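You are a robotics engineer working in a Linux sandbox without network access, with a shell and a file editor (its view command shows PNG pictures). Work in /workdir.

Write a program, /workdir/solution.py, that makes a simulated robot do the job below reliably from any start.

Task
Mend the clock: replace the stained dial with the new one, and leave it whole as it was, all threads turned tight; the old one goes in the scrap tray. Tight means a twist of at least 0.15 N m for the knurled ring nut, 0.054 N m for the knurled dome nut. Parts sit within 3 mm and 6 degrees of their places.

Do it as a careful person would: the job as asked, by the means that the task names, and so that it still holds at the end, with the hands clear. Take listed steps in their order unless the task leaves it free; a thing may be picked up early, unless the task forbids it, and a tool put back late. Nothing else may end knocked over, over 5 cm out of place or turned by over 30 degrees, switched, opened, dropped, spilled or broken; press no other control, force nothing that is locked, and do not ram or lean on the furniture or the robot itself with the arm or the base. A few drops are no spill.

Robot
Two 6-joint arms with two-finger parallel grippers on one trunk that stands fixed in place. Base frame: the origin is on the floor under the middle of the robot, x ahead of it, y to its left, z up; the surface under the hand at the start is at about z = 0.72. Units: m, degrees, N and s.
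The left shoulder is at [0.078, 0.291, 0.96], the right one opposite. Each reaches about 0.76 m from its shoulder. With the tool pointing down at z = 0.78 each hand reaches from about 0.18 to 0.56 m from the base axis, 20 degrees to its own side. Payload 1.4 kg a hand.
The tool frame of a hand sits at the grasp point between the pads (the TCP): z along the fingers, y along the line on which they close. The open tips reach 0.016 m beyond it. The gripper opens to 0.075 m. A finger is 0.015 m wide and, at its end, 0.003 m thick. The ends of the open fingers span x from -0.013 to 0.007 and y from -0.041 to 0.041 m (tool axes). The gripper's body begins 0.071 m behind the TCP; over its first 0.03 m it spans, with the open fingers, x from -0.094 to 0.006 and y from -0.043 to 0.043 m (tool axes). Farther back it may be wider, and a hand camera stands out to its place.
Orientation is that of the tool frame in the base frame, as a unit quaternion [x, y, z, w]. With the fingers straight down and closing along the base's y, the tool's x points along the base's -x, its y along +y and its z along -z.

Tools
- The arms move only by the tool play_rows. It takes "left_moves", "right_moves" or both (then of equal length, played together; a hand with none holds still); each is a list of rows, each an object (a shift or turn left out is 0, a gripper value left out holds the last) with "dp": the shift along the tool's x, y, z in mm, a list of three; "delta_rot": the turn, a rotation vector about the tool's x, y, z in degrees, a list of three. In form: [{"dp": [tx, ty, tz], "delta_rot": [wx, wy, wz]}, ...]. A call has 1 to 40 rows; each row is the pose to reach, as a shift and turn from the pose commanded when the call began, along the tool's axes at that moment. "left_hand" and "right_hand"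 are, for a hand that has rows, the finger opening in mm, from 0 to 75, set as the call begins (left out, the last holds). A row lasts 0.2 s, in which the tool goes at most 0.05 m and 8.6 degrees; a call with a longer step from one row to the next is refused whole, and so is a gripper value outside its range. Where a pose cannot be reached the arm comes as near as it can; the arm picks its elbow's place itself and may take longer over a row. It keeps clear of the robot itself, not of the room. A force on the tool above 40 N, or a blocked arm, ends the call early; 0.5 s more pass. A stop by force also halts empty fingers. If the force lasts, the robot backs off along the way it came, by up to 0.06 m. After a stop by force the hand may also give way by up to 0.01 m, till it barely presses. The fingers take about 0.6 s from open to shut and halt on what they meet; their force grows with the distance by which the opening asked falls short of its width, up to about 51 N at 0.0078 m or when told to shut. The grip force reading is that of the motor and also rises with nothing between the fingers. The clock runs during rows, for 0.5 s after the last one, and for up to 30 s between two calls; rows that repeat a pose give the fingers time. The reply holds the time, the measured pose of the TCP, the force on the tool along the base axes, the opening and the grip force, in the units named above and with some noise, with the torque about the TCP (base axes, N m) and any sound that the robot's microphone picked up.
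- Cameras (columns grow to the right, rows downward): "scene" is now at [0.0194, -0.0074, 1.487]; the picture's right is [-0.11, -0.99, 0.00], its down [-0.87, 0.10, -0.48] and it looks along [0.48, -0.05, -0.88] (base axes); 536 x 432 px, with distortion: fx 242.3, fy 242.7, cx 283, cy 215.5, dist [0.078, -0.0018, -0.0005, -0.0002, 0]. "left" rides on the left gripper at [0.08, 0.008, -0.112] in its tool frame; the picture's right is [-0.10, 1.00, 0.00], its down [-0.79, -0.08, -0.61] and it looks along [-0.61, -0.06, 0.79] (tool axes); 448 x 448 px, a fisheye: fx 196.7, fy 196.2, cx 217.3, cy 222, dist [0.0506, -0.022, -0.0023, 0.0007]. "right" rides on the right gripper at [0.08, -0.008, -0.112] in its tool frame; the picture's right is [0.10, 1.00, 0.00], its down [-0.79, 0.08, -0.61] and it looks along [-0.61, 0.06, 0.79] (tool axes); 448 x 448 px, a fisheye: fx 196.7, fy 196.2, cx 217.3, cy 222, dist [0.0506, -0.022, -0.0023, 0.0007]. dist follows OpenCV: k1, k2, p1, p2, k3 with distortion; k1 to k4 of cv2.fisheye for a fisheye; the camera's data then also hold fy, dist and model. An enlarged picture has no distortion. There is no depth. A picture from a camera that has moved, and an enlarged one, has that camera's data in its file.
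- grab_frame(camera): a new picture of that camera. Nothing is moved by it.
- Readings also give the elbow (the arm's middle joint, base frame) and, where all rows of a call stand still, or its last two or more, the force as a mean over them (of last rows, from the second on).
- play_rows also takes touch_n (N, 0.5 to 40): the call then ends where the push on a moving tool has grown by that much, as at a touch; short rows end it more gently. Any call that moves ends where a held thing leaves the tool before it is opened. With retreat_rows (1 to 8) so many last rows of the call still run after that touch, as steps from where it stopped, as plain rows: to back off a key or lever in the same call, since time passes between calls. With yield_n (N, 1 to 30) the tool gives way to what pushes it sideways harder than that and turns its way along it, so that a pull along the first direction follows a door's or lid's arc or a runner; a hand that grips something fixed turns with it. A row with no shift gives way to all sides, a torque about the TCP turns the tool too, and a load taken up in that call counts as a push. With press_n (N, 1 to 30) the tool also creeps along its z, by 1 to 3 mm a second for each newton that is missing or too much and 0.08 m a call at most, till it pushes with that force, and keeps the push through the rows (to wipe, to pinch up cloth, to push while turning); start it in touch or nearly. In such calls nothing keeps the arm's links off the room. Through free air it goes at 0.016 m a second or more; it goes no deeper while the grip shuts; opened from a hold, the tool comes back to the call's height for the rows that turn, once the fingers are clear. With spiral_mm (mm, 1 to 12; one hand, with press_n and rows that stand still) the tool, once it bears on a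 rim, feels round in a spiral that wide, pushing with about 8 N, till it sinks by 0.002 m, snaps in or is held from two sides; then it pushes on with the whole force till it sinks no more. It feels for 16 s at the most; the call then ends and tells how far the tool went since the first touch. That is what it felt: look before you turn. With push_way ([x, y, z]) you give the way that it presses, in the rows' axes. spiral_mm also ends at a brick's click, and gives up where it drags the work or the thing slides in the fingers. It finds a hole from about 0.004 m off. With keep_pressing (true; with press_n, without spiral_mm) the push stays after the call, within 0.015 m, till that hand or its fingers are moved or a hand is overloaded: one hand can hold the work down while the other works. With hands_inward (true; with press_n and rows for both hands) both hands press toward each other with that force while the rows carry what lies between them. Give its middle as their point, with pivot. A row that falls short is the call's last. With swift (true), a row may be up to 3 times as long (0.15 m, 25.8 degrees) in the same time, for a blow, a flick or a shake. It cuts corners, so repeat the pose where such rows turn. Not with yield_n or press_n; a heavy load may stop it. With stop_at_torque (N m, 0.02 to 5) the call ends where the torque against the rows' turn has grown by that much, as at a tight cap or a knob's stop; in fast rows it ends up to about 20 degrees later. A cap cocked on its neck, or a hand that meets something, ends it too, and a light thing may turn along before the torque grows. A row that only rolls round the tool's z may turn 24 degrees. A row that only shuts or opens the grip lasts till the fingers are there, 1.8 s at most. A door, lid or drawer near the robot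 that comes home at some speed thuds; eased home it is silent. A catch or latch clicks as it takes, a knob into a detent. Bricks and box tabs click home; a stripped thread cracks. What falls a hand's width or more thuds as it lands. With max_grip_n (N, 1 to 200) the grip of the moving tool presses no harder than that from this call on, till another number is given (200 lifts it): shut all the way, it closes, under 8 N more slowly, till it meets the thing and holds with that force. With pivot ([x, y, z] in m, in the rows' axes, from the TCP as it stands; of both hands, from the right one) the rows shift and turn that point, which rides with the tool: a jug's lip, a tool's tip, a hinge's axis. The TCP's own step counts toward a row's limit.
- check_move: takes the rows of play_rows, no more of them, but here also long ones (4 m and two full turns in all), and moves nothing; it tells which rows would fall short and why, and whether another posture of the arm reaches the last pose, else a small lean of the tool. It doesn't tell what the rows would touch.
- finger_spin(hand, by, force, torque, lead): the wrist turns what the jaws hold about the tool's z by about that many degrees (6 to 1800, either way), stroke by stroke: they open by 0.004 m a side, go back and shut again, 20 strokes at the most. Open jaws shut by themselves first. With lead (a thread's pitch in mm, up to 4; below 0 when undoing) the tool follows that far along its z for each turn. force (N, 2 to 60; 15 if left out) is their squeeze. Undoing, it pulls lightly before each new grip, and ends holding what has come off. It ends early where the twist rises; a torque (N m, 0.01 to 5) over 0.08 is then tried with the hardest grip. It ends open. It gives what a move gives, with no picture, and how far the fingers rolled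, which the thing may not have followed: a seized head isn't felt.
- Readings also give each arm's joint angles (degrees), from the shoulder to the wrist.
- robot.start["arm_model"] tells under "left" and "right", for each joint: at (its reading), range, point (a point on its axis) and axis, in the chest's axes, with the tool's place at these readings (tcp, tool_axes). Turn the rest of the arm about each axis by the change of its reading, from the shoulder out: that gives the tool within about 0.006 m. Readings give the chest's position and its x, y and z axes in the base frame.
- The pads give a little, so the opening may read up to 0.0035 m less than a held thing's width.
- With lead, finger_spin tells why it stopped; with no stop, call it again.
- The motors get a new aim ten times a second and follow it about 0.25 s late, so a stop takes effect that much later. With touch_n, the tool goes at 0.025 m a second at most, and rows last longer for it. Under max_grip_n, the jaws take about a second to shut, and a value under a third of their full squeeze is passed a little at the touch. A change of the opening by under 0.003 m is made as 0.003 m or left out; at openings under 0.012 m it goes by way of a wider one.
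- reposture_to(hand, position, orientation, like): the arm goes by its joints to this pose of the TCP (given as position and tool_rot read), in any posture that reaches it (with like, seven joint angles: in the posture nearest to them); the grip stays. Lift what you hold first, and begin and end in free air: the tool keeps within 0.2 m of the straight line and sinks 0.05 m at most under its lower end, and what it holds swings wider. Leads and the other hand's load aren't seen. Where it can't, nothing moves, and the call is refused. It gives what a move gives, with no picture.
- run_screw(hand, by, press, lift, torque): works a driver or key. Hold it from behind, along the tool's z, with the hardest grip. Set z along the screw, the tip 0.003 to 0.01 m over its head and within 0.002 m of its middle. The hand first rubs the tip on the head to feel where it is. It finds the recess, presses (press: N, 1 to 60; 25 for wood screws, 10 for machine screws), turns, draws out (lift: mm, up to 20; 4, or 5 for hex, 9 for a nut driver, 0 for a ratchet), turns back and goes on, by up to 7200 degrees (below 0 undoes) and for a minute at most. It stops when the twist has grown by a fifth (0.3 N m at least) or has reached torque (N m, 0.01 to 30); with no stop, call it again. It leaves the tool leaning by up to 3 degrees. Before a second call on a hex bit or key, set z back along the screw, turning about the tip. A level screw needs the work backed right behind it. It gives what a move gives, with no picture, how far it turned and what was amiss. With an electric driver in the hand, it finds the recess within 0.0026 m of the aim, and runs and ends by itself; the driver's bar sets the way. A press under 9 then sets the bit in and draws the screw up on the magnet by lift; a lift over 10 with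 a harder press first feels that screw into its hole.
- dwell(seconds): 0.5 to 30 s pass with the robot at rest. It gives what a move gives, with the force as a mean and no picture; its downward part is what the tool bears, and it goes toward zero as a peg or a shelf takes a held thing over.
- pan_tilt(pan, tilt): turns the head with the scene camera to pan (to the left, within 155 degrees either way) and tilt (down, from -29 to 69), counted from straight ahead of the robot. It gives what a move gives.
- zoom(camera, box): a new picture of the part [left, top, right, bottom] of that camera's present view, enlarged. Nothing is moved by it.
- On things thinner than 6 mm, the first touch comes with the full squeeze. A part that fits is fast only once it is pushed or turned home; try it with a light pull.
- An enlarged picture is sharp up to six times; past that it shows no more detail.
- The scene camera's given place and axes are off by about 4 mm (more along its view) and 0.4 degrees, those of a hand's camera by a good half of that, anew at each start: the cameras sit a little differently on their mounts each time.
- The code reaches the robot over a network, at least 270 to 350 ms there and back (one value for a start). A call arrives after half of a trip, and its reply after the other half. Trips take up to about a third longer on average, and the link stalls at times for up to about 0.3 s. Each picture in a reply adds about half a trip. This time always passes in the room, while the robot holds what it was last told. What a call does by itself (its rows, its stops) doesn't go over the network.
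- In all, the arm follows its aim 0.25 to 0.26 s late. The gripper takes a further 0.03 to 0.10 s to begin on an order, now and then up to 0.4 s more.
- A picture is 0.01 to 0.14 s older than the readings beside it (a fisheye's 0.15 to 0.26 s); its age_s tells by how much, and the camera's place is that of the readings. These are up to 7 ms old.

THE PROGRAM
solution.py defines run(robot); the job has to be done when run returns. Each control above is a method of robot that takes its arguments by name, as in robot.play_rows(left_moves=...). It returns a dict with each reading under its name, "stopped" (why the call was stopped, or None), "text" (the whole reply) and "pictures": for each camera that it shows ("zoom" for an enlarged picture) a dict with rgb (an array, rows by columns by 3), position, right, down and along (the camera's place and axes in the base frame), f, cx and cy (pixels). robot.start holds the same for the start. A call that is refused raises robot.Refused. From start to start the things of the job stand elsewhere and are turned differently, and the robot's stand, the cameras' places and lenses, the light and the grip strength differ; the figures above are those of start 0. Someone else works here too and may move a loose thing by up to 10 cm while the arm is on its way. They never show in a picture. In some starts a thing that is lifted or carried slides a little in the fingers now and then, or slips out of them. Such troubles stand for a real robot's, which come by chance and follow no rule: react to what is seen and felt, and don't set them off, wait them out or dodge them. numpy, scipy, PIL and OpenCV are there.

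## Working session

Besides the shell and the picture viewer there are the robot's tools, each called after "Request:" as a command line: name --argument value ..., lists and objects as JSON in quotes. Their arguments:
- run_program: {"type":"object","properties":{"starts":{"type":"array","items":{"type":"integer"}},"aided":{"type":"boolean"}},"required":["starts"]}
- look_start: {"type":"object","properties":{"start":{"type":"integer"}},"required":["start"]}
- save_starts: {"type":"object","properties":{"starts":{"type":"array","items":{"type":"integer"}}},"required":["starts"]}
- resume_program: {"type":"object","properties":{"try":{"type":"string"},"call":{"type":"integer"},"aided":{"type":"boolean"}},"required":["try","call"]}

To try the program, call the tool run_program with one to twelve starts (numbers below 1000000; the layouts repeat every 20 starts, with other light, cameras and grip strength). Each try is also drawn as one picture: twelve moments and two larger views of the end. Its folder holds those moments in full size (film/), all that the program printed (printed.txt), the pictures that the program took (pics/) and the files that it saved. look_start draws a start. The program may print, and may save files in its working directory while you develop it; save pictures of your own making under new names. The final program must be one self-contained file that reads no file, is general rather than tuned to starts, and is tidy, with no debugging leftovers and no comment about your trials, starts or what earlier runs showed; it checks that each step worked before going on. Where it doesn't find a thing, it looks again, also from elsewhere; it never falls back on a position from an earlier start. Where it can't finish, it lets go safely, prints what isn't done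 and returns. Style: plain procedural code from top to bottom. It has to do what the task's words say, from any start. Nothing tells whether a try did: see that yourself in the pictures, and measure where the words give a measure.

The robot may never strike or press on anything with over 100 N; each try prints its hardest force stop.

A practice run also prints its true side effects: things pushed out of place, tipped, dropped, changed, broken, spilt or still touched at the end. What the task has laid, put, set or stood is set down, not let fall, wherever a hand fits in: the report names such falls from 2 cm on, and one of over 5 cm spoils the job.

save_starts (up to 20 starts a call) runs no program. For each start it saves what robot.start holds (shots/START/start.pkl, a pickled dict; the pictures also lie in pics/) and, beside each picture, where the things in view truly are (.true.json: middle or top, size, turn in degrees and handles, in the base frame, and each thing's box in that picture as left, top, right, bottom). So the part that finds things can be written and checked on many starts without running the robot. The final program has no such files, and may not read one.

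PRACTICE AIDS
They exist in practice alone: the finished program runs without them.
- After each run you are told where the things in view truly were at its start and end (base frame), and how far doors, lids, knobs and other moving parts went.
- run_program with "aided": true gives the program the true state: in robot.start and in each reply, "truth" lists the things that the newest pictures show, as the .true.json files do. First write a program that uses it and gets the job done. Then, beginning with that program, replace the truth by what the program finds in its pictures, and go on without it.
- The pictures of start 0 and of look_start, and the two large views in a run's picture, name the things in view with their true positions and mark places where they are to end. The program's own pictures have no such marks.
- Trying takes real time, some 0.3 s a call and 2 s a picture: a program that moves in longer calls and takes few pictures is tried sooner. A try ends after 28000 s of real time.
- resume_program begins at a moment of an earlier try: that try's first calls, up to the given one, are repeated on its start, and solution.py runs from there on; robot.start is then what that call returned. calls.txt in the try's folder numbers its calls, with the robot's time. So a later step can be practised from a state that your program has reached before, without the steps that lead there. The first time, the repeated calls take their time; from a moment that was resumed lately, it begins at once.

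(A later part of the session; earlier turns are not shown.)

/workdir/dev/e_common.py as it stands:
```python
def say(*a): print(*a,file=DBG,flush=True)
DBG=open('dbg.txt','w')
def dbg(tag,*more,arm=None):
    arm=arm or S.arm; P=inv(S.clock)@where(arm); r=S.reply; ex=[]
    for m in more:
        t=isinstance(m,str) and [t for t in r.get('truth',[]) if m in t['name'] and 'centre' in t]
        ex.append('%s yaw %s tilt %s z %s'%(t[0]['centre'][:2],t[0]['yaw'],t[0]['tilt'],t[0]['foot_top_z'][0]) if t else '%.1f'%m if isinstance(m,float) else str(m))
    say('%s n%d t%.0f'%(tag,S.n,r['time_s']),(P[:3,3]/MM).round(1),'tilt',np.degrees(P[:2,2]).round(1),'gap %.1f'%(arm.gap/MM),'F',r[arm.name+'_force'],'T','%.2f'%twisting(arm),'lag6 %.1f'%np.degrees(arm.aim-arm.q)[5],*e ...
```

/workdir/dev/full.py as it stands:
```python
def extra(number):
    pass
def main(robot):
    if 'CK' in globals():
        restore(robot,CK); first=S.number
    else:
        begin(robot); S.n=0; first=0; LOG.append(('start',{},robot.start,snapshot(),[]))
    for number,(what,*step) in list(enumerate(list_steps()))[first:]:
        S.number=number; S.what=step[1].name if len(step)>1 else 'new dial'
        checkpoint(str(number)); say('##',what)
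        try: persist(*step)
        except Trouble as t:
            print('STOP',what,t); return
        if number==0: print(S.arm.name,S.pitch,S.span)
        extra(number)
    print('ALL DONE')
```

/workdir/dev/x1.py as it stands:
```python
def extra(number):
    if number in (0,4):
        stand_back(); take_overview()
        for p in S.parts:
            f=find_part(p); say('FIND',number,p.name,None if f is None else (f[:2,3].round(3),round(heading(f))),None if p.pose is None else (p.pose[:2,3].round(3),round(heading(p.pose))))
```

```bash
cd /workdir; cat > dev/low.py <<'E'
import sys,glob,re
for d in sorted(glob.glob('/workdir/runs/%s_*'%sys.argv[1])):
    step='';runs=[];cur=[]
    out=[]
    for l in open(d+'/dbg.txt'):
        if l.startswith('##'): step=l.split()[3] if 'put' in l else 'dial'
        if l.startswith('lower'):
            z=float(re.findall(r'\[([^\]]*)\]\s*$',l.split(' [')[0]+' '+'['+[x for x in re.findall(r'\[([^\]]*)\]',l)][3]+']')[0].split()[2]); cur.append(z)
        elif cur and not l.startswith('   ['):
            out.append('%s:%d@%.0f%s'%(step,len(cur),sorted(cur)[len(cur)//2] if len(cur)>9 else cur[-1],'!' if 'MISHAP' in l else '')); cur=[]
    print(d.split('/')[-1],' '.join(out))
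E
python3 dev/low.py 026; grep -B32 -m1 "MISHAP.*hole" runs/026_start16/dbg.txt | sed 's/gap.*lag6//; s/  */ /g' | cut -c1-170
```

```text
026_start0 dial:6@2 ring:11@4 hour:16@8 minute:4@0 dome:1@0
026_start10 dial:11@12 ring:6@-0 hour:9@1 minute:26@10! minute:6@1 dome:1@1
026_start14 dial:10@12 ring:12@2 hour:9@2 minute:6@2 dome:3@0
026_start16 dial:28@11! dial:8@1 ring:4@0 hour:4@1 minute:2@2 dome:1@0
026_start19 dial:28@11! dial:7@0 ring:28@3! ring:6@1 hour:4@2 minute:6@2 dome:1@1
026_start2 dial:11@14 ring:4@1 hour:21@7 minute:5@1 dome:1@-0
026_start3 dial:18@11 ring:9@1 hour:21@15 minute:29@10! minute:28@12 dome:2@1
026_start5 dial:12@9 ring:4@0 hour:27@8! hour:7@2 minute:3@1 dome:3@-0
 veins n299 0.94 [ 7.62 1.73 -1.5 ] -0.5
 held n301 [-0. -0. -0. -0. -0. 0.]
 veins n302 0.94 [ 0.25 -0.62 -1.5 ] 0.5
hover n302 t632 [ 0.4 54.8 43.7] tilt [0. 0.] -0.4 [0.371, -0.09] yaw -90.0 tilt 1 z 0.792 [0.363, -0.09] yaw -90.0 tilt 0 z 0.72
lower n303 t637 [ 1. 52.8 35.1] tilt [ 0.3 -0.3] -0.5 0 [ 0.3 -0.3 34.7] [0.37, -0.092] yaw -90.0 tilt 1 z 0.784
lower n304 t638 [ 1.2 52.4 27.6] tilt [ 0.2 -0.3] -0.5 0 [ 0.6 -0.7 27.1] [0.37, -0.092] yaw -90.0 tilt 1 z 0.776
lower n305 t640 [ 0.9 52.5 20.1] tilt [ 0.3 -0.3] -0.6 0 [ 0.2 -0.6 19.6] [0.37, -0.092] yaw -90.0 tilt 1 z 0.769
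lower n306 t642 [ 1.3 52.2 12.2] tilt [ 0.3 -0.4] -0.6 0 [ 0.5 -0.9 11.7] [0.369, -0.092] yaw -90.0 tilt 1 z 0.761
lower n307 t643 [ 1.5 52.4 11.2] tilt [ 0.3 -0.3] -0.6 0 [ 0.7 -0.7 10.7] [0.369, -0.092] yaw -90.0 tilt 1 z 0.76
lower n309 t647 [-0.3 54.5 10.8] tilt [ 0.2 -0.1] -0.4 1 [-0.9 1.4 10.2] [0.371, -0.091] yaw -90.0 tilt 1 z 0.76
lower n311 t650 [ 0.3 51.7 11.3] tilt [-0.1 0. ] -0.0 2 [-0.3 -1.4 10.6] [0.369, -0.092] yaw -90.0 tilt 1 z 0.76
lower n313 t654 [ 1. 54. 10.5] tilt [ 0.2 -0.4] -0.6 3 [ 0.3 0.9 10.1] [0.371, -0.092] yaw -90.0 tilt 1 z 0.759
lower n315 t658 [-3.1 52.9 11.1] tilt [-0.2 -0.2] 0.4 4 [-3.8 -0.2 10.5] [0.371, -0.089] yaw -90.0 tilt 1 z 0.76
lower n317 t662 [ 1.7 50.8 10.9] tilt [-0.2 -0.1] -0.4 5 [ 1.2 -2.3 10.3] [0.368, -0.092] yaw -90.0 tilt 1 z 0.76
lower n319 t665 [-0.6 54.6 10.4] tilt [ 0. -0.7] -0.5 6 [-1.2 1.5 10.3] [0.372, -0.09] yaw -90.0 tilt 1 z 0.759
lower n321 t669 [-1.1 49.5 11.4] tilt [-0.2 -0.2] 0.3 7 [-1.9 -3.6 10.8] [0.367, -0.091] yaw -90.0 tilt 1 z 0.76
lower n323 t673 [ 1.7 54.5 11.3] tilt [-0.3 -0. ] -0.5 8 [ 1.2 1.4 10.6] [0.371, -0.092] yaw -90.0 tilt 1 z 0.76
lower n325 t677 [-2.2 52.7 10.6] tilt [ 0.2 -0.7] 0.3 9 [-3. -0.4 10.5] [0.371, -0.09] yaw -90.0 tilt 1 z 0.759
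lower n327 t680 [ 0.6 49.7 11.5] tilt [-0.4 0.1] -0.4 10 [-0.3 -3.4 10.7] [0.367, -0.092] yaw -90.0 tilt 1 z 0.76
lower n329 t684 [ 1.6 54.6 10. ] tilt [ 0.1 -0.8] -0.3 11 [ 1.2 1.5 10. ] [0.372, -0.092] yaw -89.0 tilt 2 z 0.759
lower n331 t688 [-3.2 50.2 11.1] tilt [-0.1 -0.3] 0.3 12 [-4. -2.9 10.7] [0.368, -0.089] yaw -90.0 tilt 1 z 0.76
lower n333 t692 [ 1.8 51.7 11. ] tilt [-0.6 -0.1] -0.5 13 [ 1.2 -1.4 10.4] [0.368, -0.092] yaw -90.0 tilt 1 z 0.759
lower n335 t696 [-2.2 53.8 10.2] tilt [ 0.1 -1. ] 0.2 14 [-3. 0.6 10.4] [0.371, -0.09] yaw -90.0 tilt 2 z 0.759
lower n337 t700 [-1.2 49.4 11.5] tilt [-0.2 0. ] 0.5 15 [-1.8 -3.7 10.7] [0.368, -0.091] yaw -90.0 tilt 1 z 0.76
lower n339 t704 [ 1.5 54.8 10.4] tilt [-0.2 -0.5] -0.5 16 [ 1.1 1.7 10.2] [0.372, -0.092] yaw -89.0 tilt 2 z 0.759
lower n341 t708 [-4.3 52.6 10.8] tilt [-0. -0.6] 0.5 17 [-4.9 -0.5 10.6] [0.371, -0.088] yaw -90.0 tilt 2 z 0.759
lower n343 t712 [ 1.5 50.9 11.5] tilt [-0.5 0.2] -0.4 18 [ 1.1 -2.3 10.6] [0.368, -0.092] yaw -90.0 tilt 1 z 0.76
lower n345 t716 [ 0.3 54.8 10.1] tilt [ 0.3 -1. ] -0.5 19 [-0.2 1.7 10.3] [0.372, -0.091] yaw -90.0 tilt 2 z 0.759
lower n347 t720 [-3.9 49.3 11.5] tilt [-0.2 -0. ] 0.2 20 [-4.8 -3.8 10.8] [0.368, -0.088] yaw -90.0 tilt 1 z 0.76
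lower n349 t724 [ 1.9 53.1 10.9] tilt [-0.9 -0.1] -0.6 21 [ 1.3 -0.1 10.3] [0.37, -0.092] yaw -90.0 tilt 2 z 0.759
lower n351 t728 [-3.9 53.6 10.3] tilt [ 0. -1.] 0.1 22 [-4.9 0.5 10.5] [0.372, -0.088] yaw -90.0 tilt 2 z 0.759
lower n353 t732 [-0.6 49.4 11.7] tilt [-0.7 0.4] 0.2 23 [-1.5 -3.7 10.6] [0.367, -0.092] yaw -90.0 tilt 1 z 0.76
MISHAP 354 the hole does not find the shaft
```

```bash
cd /workdir; f(){ sed 's/tilt \[[^]]*\]//; s/lag6 [-0-9.]*//; s/  */ /g' | cut -c1-160; }; echo "== 3"; grep -A32 "## put the dome" runs/026_start3/dbg.txt | f; echo "== 19"; grep -A22 "## put the dome" runs/026_start19/dbg.txt | f; echo "== 10"; grep -A14 "MISHAP.*hole" runs/026_start10/dbg.txt | f
```

```text
== 3
## put the dome nut back
grip dome nut 0.00 left 0 0 True
grip dome nut 0.00 left 0 0 True
 see dome nut n714 0.63 [4.61 6.65] 0.0 like 0.93
 see dome nut n717 0.64 [ 0.23 -0.27] -0.0 like 0.97
landed n717 t1451 [ -33.9 -127.3 -33. ] gap 31.7 F [-2.7, 1.6, 5.3] T 0.02 [0.342, 0.102] yaw -128.0 tilt 0 z 0.72 2.1 -2.3
 see dome nut n719 0.64 [-0.39 0.49] 0.0 like 0.97
landed n719 t1455 [ -33.7 -125.9 -33. ] gap 31.7 F [0.8, -0.7, 3.7] T 0.01 [0.342, 0.102] yaw -128.0 tilt 0 z 0.72 1.2 -2.9
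 see dome nut n721 0.64 [-0.58 -0.08] -0.0 like 0.97
landed n721 t1459 [ -36.3 -123. -33. ] gap 31.7 F [-0.6, 0.7, 5.2] T 0.04 [0.342, 0.102] yaw -128.0 tilt 0 z 0.72 -1.7 -0.9
 see dome nut n723 0.65 [0.24 0.19] 0.0 like 0.96
landed n723 t1462 [ -41.2 -131.4 -33. ] gap 31.7 F [-1.1, 0.5, 5.5] T 0.00 [0.342, 0.102] yaw -128.0 tilt 0 z 0.72 6.8 4.3
 see dome nut n725 0.65 [-0.32 -0.04] 0.0 like 0.97
landed n725 t1465 [ -35.8 -121.4 -33. ] gap 31.7 F [-0.1, 0.2, 5.8] T 0.04 [0.342, 0.102] yaw -128.0 tilt 0 z 0.72 -3.2 -1.5
 see dome nut n727 0.63 [0.04 0.01] 0.0 like 0.96
landed n727 t1469 [ -38. -125.2 -33. ] gap 31.7 F [-1.3, 1.1, 4.1] T 0.01 [0.342, 0.102] yaw -128.0 tilt 0 z 0.72 0.6 0.8
fetched n729 t1474 [ -38.6 -127.3 -13. ] gap 12.6 F [-0.2, 0.3, -1.3] T 0.03 [0.341, 0.105] yaw -130.0 tilt 0 z 0.738
 look n732 [ 0.21 0.32 -2.21] [0.19 0.47 0.24]
 see dome nut n733 0.54 [0.04 0.65] -0.0 like 0.70
 look n735 [2.53 0.4 1.36] [ 0.19 0.04 -0.24]
 look n737 [-0.11 -0.73 -0.97] [-0.07 0.04 -0.07]
lower n738 t1488 [ 1.5 1.2 30.4] gap 12.8 F [-1.0, 0.5, 1.6] T 0.03 0 [ 1.5 -0.5 1.2] [0.472, 0.058] yaw -51.0 tilt 1 z 0.784
lower n739 t1489 [ 1.4 1.4 30.1] gap 12.8 F [-0.9, 0.8, 3.4] T 0.03 0 [ 1.7 -0.4 0.9] [0.472, 0.058] yaw -51.0 tilt 1 z 0.784
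started n740 t1497 [-0.7 0.4 32.1] gap 12.8 F [1.9, -1.3, 2.4] T 0.04 [0.467, 0.059] yaw 93.0 tilt 1 z 0.784
tug n741 t1499 [-1.5 -0.3 36.9] gap 12.8 F [0.4, -1.5, -2.1] T 0.03 32.1 [0.466, 0.059] yaw 93.0 tilt 1 z 0.787
 look n745 [-2.11 0.73 0.1 ] [-0.07 -0.12 0.34]
 look n747 [-0.07 -0.11 -0.02] [-0.06 -0.06 0.02]
MISHAP 748 the dome nut is not between the fingers
 confirm dome nut n757 0.38 like 0.57 [ 0.62 -0.12 0.72] -0
 confirm dome nut n758 0.25 like 0.42 [0.46 0.07 0.75] -0
 confirm dome nut n759 0.32 like 0.51 [ 0.47 -0.28 0.72] -0
 confirm dome nut n760 0.30 like 0.53 [ 0.39 -0.01 0.72] -0
 confirm dome nut n761 0.30 like 0.55 [0.4 0.14 0.72] -0
== 19
## put the dome nut back
grip dome nut 0.00 right 0 0 True
grip dome nut 0.00 right 0 0 True
 see dome nut n599 0.66 [3.32 1.69] 0.0 like 0.97
 see dome nut n602 0.63 [0.02 0.22] -0.0 like 0.96
landed n602 t1278 [129.6 -35.6 -33. ] gap 31.4 F [-4.4, 0.4, 18.7] T 0.16 [0.283, -0.266] yaw -49.0 tilt 0 z 0.72 3.3 2.8
 see dome nut n604 0.64 [-0.06 -0.17] -0.0 like 0.96
landed n604 t1282 [127.5 -32. -33. ] gap 31.9 F [-0.5, 1.5, 9.6] T 0.00 [0.283, -0.266] yaw -49.0 tilt 0 z 0.72 0.9 -0.9
fetched n606 t1287 [127. -31.6 -11.4] gap 12.7 F [-0.5, -0.9, -1.5] T 0.03 [0.284, -0.266] yaw -49.0 tilt 0 z 0.742
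 look n609 [ 1.3 1.46 -0.74] [-0.2 0.22 0.12]
 see dome nut n610 0.00 [-1.25 2.99] 0.0 like 0.55
MISHAP 610 the dome nut does not sit right in the fingers
down n614 t1301 [128.9 -36.4 -32.3] gap 12.7 F [-2.6, 2.2, 20.3] T 0.04 
 confirm dome nut n624 0.45 like 0.68 [ 0.33 -0.49 0.72] 0
 confirm dome nut n625 0.00 like 0.53 [ 0.48 -0.34 0.72] 0
 confirm dome nut n626 0.23 like 0.37 [ 0.32 -0.14 0.75] 0
 confirm dome nut n627 0.21 like 0.36 [ 0.33 -0.32 0.72] 0
 confirm dome nut n628 0.72 like 0.94 [ 0.28 -0.27 0.72] 0
grip dome nut 0.00 right 0 0 True
grip dome nut 0.00 right 0 0 True
 see dome nut n631 0.65 [1.19 1.59] -0.0 like 0.97
 see dome nut n634 0.63 [ 0.08 -0.84] -0.0 like 0.96
landed n634 t1328 [125.7 -36.9 -33. ] gap 31.4 F [-3.9, 0.7, 19.7] T 0.10 [0.281, -0.269] yaw -49.0 tilt 0 z 0.72 0.8 2.2
== 10
MISHAP 581 the hole does not find the shaft
down n586 t1269 [ 70.6 -130.5 -34.3] gap 12.0 F [-0.3, 0.7, 4.3] T 0.00 
 confirm minute hand n596 0.28 like 0.57 [0.49 0.03 0.75] -132
 confirm minute hand n597 0.28 like 0.56 [0.49 0.03 0.75] -132
 confirm minute hand n598 0.63 like 0.92 [0.33 0.09 0.72] 176
grip minute hand 0.00 left 8 0 True
grip minute hand 0.00 left 8 0 True
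 see minute hand n601 0.37 [-18.12 19.82] 18.0 like 0.67
 see minute hand n604 0.22 [ 3.24 -6.53] -9.0 like 0.63
MISHAP 604 the minute hand is not where it was
 confirm minute hand n612 0.28 like 0.56 [0.49 0.03 0.75] -132
 confirm minute hand n613 0.28 like 0.57 [0.49 0.03 0.75] -132
 confirm minute hand n614 0.63 like 0.92 [0.33 0.09 0.72] 176
grip minute hand 0.00 left 8 0 True
grip minute hand 0.00 left 8 0 True
```

```bash
cd /workdir/dev; wc -l p[0-9]_*.py dev_hooks.py e_common.py full.py x1.py; cat mk.sh; cat p1_core.py
```

```text
  303 p1_core.py
  381 p2_vis.py
  174 p3_scene.py
  296 p4_work.py
  199 p5_dial.py
  201 p6_back.py
   64 p7_main.py
   38 dev_hooks.py
    8 e_common.py
   16 full.py
    5 x1.py
 1685 total
#!/bin/sh
cd /workdir/dev; cat p[0-9]_*.py dev_hooks.py e_common.py $1 > ../solution.py; python3 -m py_compile ../solution.py; date
"""Mend the onyx clock: swap the stained dial for the new one and put nuts and hands back."""
from contextlib import suppress
from itertools import product
from types import SimpleNamespace

import cv2
import numpy as np
from numpy.linalg import inv, norm
from scipy.optimize import least_squares
from scipy.spatial.transform import Rotation
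from scipy.special import erf

MM = 0.001
TABLE = 0.72
SLAB = 30 * MM                # height of the case's top over the table
PLATE = 3 * MM                # height of a dial's face over what it lies on
MOUNTED = TABLE + SLAB + PLATE      # base z of a dial's face on the clock
JOINTS = [0, 1, 3, 4, 5, 6]                                  # the moving ones of the seven read
FRICTION = np.radians([0.2, 0.8, 0.55, 0.42, 0.27, 0.45])    # how far a moving joint trails its command
STIFFNESS = np.array([80, 80, 80, 10, 10, 10])               # of the joints, N m per radian

S = SimpleNamespace()


class Trouble(Exception):
    """A step can't be finished."""


# ---------------------------------------------------------------- frames

def frame(rotation=np.eye(3), origin=(0, 0, 0)):
    pose = np.eye(4)
    pose[:3, :3], pose[:3, 3] = rotation, origin
    return pose


def shift(x=0.0, y=0.0, z=0.0):
    return frame(origin=(x, y, z))


def turn(x=0.0, y=0.0, z=0.0):
    """Rotation by a rotation vector in degrees."""
    return frame(Rotation.from_rotvec([x, y, z], degrees=True).as_matrix())


def twist(six):
    return frame(cv2.Rodrigues(np.array(six[:3], float))[0], six[3:6])


def apply(pose, points):
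    return np.asarray(points, float) @ pose[:3, :3].T + pose[:3, 3]


def rotvec(matrix):
    return Rotation.from_matrix(matrix[:3, :3]).as_rotvec()


def wrap(degrees):
    return (degrees + 180) % 360 - 180


def heading(pose):
    """Direction of a frame's y axis about the vertical, 0 along the base's y, in degrees."""
    return np.degrees(np.arctan2(-pose[0, 1], pose[1, 1]))


def level(x, y, z, yaw=0.0):
    return shift(x, y, z) @ turn(z=yaw)


def raised(pose, z):
    return shift(z=z - pose[2, 3]) @ pose


def blend(a, b, share):
    rotation = cv2.Rodrigues(rotvec(b[:3, :3] @ a[:3, :3].T) * share)[0] @ a[:3, :3]
    return frame(rotation, a[:3, 3] + (b[:3, 3] - a[:3, 3]) * share)


DOWN = frame(np.diag([-1.0, 1.0, -1.0]))      # fingers down, camera on the -x side
TIP = shift(1 * MM, 0, 16 * MM)               # middle of the fingers' flat ends, in the tool frame
BULK = MM * np.array([(x, side * y, z) for side in (1, -1) for x, y, z in        # outline of a hand, from TIP
                      ((0, 16, 0), (-20, 26, -32), (6, 26, -32), (-95, 43, -87), (6, 43, -87),
                       (98, 25, -125), (70, 25, -105), (-95, 43, -160))])


# ---------------------------------------------------------------- arms

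def read_pose(reply, hand):
    return frame(Rotation.from_quat(reply[hand + "_tool_rot"]).as_matrix(), reply[hand + "_position"])


def camera_pose(picture):
    axes = np.array([picture["right"], picture["down"], picture["along"]]).T
    return frame(Rotation.from_matrix(axes).as_matrix(), picture["position"])


def make_arm(start, hand):
    """Kinematics and running state of one arm. All its poses are those of the finger ends."""
    model = start["arm_model"][hand]
    chest = np.array(start["chest position"])
    axes = np.array(model["axis"])[JOINTS]
    tool = frame(Rotation.from_matrix(np.array(model["tool_axes"]).T).as_matrix(), chest + model["tcp"])
    arm = SimpleNamespace(name=hand, zero=np.radians(model["at"])[JOINTS], rest=tool @ TIP,
                          limits=np.radians(model["range"])[JOINTS],
                          points=chest + np.array(model["point"])[JOINTS],
                          axes=axes / norm(axes, axis=1)[:, None])
    arm.q = arm.zero.copy()           # joint angles as read
    arm.want = arm.zero.copy()        # joint angles as asked for
    arm.lean = np.zeros(6)            # share of each joint's friction that its command makes up for
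    arm.aim = arm.zero.copy()         # joint angles as commanded
    arm.error = np.zeros(6)           # true joint angles less those read
    arm.eye = inv(arm.rest) @ camera_pose(start["pictures"][hand])
    arm.gap = start[hand + "_finger_gap"]
    arm.held = None                   # pose of a carried thing, from the finger ends
    arm.refuge = None                 # where to lay that thing if its step fails
    return arm


def forward(arm, q, with_jacobian=False):
    pose, axes, points = np.eye(4), [], []
    for axis, point, angle in zip(arm.axes, arm.points, q - arm.zero):
        axes.append(pose[:3, :3] @ axis)
        points.append(apply(pose, point))
        rotation = cv2.Rodrigues(axis * angle)[0]
        pose = pose @ frame(rotation, point - rotation @ point)
    pose = pose @ arm.rest
    if with_jacobian:
        return pose, np.vstack([np.cross(axes, pose[:3, 3] - np.array(points)).T, np.array(axes).T])
    return pose


def miss(goal, pose):
    return np.r_[goal[:3, 3] - pose[:3, 3], cv2.Rodrigues(goal[:3, :3] @ pose[:3, :3].T)[0].ravel()]


def inverse(arm, goal, seed):
    """Joint angles near the seed that give the goal, or None."""
    q = seed.copy()
    for _ in range(30):
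        pose, jacobian = forward(arm, q, True)
        error = miss(goal, pose)
        if np.abs(error).max() < 2e-5:
            return q
        step = np.linalg.solve(jacobian.T @ jacobian + 1e-6 * np.eye(6), jacobian.T @ error)
        q += step * min(1.0, 0.5 / np.abs(step).max())
    return None


def slack(arm, q):
    """Degrees left to the nearest joint limit."""
    return np.degrees(np.minimum(q - arm.limits[:, 0], arm.limits[:, 1] - q).min())


def where(arm):
    return forward(arm, arm.q + arm.error)


def call(name, **arguments):
    """Run a robot control and take over its readings."""
    reply = getattr(S.robot, name)(**arguments)
    if "left_position" in reply:
        S.reply = reply
        S.heard += "".join(row for row in reply["text"].splitlines() if row.startswith("heard"))
        for arm in S.arms.values():
            q = np.radians(reply[arm.name + "_joint angles"])[JOINTS]
            pose, jacobian = forward(arm, q, True)
            weight = np.array([18, 18, 18, 1, 1, 1])
            rows = np.vstack([jacobian * weight[:, None], 1.6 * np.eye(6)])
            error = miss(read_pose(reply, arm.name) @ TIP, pose) * weight
            arm.q = q + np.linalg.lstsq(rows, np.r_[error, np.zeros(6)], rcond=None)[0]
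            arm.gap = reply[arm.name + "_finger_gap"]
    return reply


def play(arm, path, gap=None, **options):
    """Go through a list of joint angles, with commands that lead the joints by their friction; gap is in m."""
    if min(slack(arm, q) for q in path) < 1.5:
        raise Trouble("a pose is beyond the %s arm's reach" % arm.name)
    if gap is not None:
        options[arm.name + "_hand"] = float(np.clip(gap / MM, 0, 75))
    for first in range(0, len(path), 40):
        origin = inv(forward(arm, arm.aim) @ inv(TIP))
        rows = options[arm.name + "_moves"] = []
        for q in path[first:first + 40]:
            arm.lean = np.clip(arm.lean + (q - arm.want) / np.radians(0.15), -1, 1)
            arm.want = q
            step = origin @ forward(arm, q + arm.lean * FRICTION) @ inv(TIP)
            rows.append({"dp": (step[:3, 3] / MM).tolist(), "delta_rot": np.degrees(rotvec(step)).tolist()})
        try:
            reply = call("play_rows", **options)
        except S.robot.Refused as refusal:
            arm.want, arm.lean = arm.aim.copy(), np.zeros(6)
            raise Trouble("a move is refused: %s" % refusal) from None
        arm.aim = arm.want + arm.lean * FRICTION
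        if reply["stopped"] or "out of reach" in reply["text"]:
            arm.aim, arm.want, arm.lean = arm.q.copy(), arm.q.copy(), np.zeros(6)
            if "torque grew" not in (reply["stopped"] or ""):
                raise Trouble(reply["stopped"] or "a pose is beyond the %s arm's reach" % arm.name)
            break
    return reply


def line(arm, goals, step=30 * MM, spin=6.5):
    """Joint angles to ask for along straight lines through true poses."""
    q = arm.want + arm.error
    pose, path = forward(arm, q), []
    for goal in goals:
        error = miss(goal, pose)
        count = int(max(1, np.ceil(norm(error[:3]) / step), np.ceil(np.degrees(norm(error[3:])) / spin)))
        for i in range(count):
            q = inverse(arm, blend(pose, goal, (i + 1) / count), q)
            if q is None:
                raise Trouble("a pose is beyond the %s arm's reach" % arm.name)
            path.append(q - arm.error)
        pose = goal
    return path


def move(arm, *goals, gap=None, step=30 * MM, spin=6.5, **options):
    return play(arm, line(arm, goals, step, spin), gap, **options)


def fingers(arm, gap, rows=4, **options):
    return play(arm, [arm.want] * rows, gap, **options)


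def press(arm, newtons):
    """Push straight down from where the hand stands, by leading each joint as far as it gives."""
    give = -newtons * forward(arm, arm.q + arm.error, True)[1][2] / STIFFNESS
    start = arm.want - arm.q
    return play(arm, [arm.q + start + (give - start) * share for share in np.linspace(0, 1, 7)[1:]])


def posture(arm, goal):
    """Joint angles as read for a true pose, with room to spare at the limits, or None."""
    bulk = apply(goal, BULK)
    out = apply(goal, (0, 0, -0.2))[:2] - arm.points[0][:2]
    if norm(out) > 0.6 or ((bulk[:, 0] < 0.19) & (bulk[:, 2] < 0.885)).any():       # too far, or in the robot's stand
        return None
    q = np.radians([0.0, 50, 80, 55, 90, 0])
    q[0] = np.arctan2(out[1], out[0]) * arm.axes[0][2]
    pose, jacobian = forward(arm, q, True)
    q[5] = miss(goal, pose)[3:] @ jacobian[3:, 5]
    q = inverse(arm, goal, q) if slack(arm, q) > -20 else None
    if q is None:
        return None
    q = np.radians(wrap(np.degrees(q))) - arm.error
    return q if slack(arm, q) > 5 and q[2] + arm.error[2] > np.radians(24) else None


def travel(arm, goal, gap=None, pace=1.0, load=np.eye(4), **options):
    """Go to a pose by the joints, never lower than the lower end of the way; a load, given in the hand, stays level."""
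    last = posture(arm, goal)
    if last is None:
        raise Trouble("a pose is beyond the %s arm's reach" % arm.name)
    first = arm.want
    ends = [forward(arm, q + arm.error) @ load for q in (first, last)]
    floor = min(end[2, 3] for end in ends)
    size = max(norm(ends[0][:3, 3] - ends[1][:3, 3]) / 0.03, np.degrees(np.abs(last - first).max()) / 9)
    path = []
    for share in np.linspace(0, 1, int(size / pace) + 4)[1:-1]:
        q = first + (last - first) * (1 - np.cos(share * np.pi)) / 2 + arm.error
        pose = forward(arm, q) @ load
        if pose[2, 2] > 0:
            pose = level(*pose[:3, 3], heading(pose))
        better = inverse(arm, raised(pose, max(floor, pose[2, 3])) @ inv(load), q)
        path.append((q if better is None or slack(arm, better - arm.error) < 2 else better) - arm.error)
    return play(arm, path + [last], gap, swift=True, **options)


def rest(arm):
    """Put the hand beside the robot, where it hides nothing."""
    side = np.sign(arm.points[0][1])
    goal = level(0.25, side * 0.40, 0.89, side * 25) @ DOWN
    if norm(miss(goal, where(arm))[:3]) > 0.04:
        travel(arm, goal, gap=75 * MM)


def make_way(arm):
    for other in S.arms.values():
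        if other is not arm:
            rest(other)


def stand_back():
    """Clear the head's view of the table."""
    make_way(None)
    S.overview = None


def gripping(arm):
    return arm.gap > 1.5 * MM and S.reply[arm.name + "_grip_force"] > 10


def twisting(arm):
    """The torque about the tool's own axis, without its sign."""
    return abs(np.dot(S.reply[arm.name + "_torque"], forward(arm, arm.q)[:3, 2]))


def learn_sag(arm, gain):
    """Shift later commands by a share of what the free arm has just fallen short."""
    arm.aim = arm.aim + gain * (arm.q - arm.want)
```

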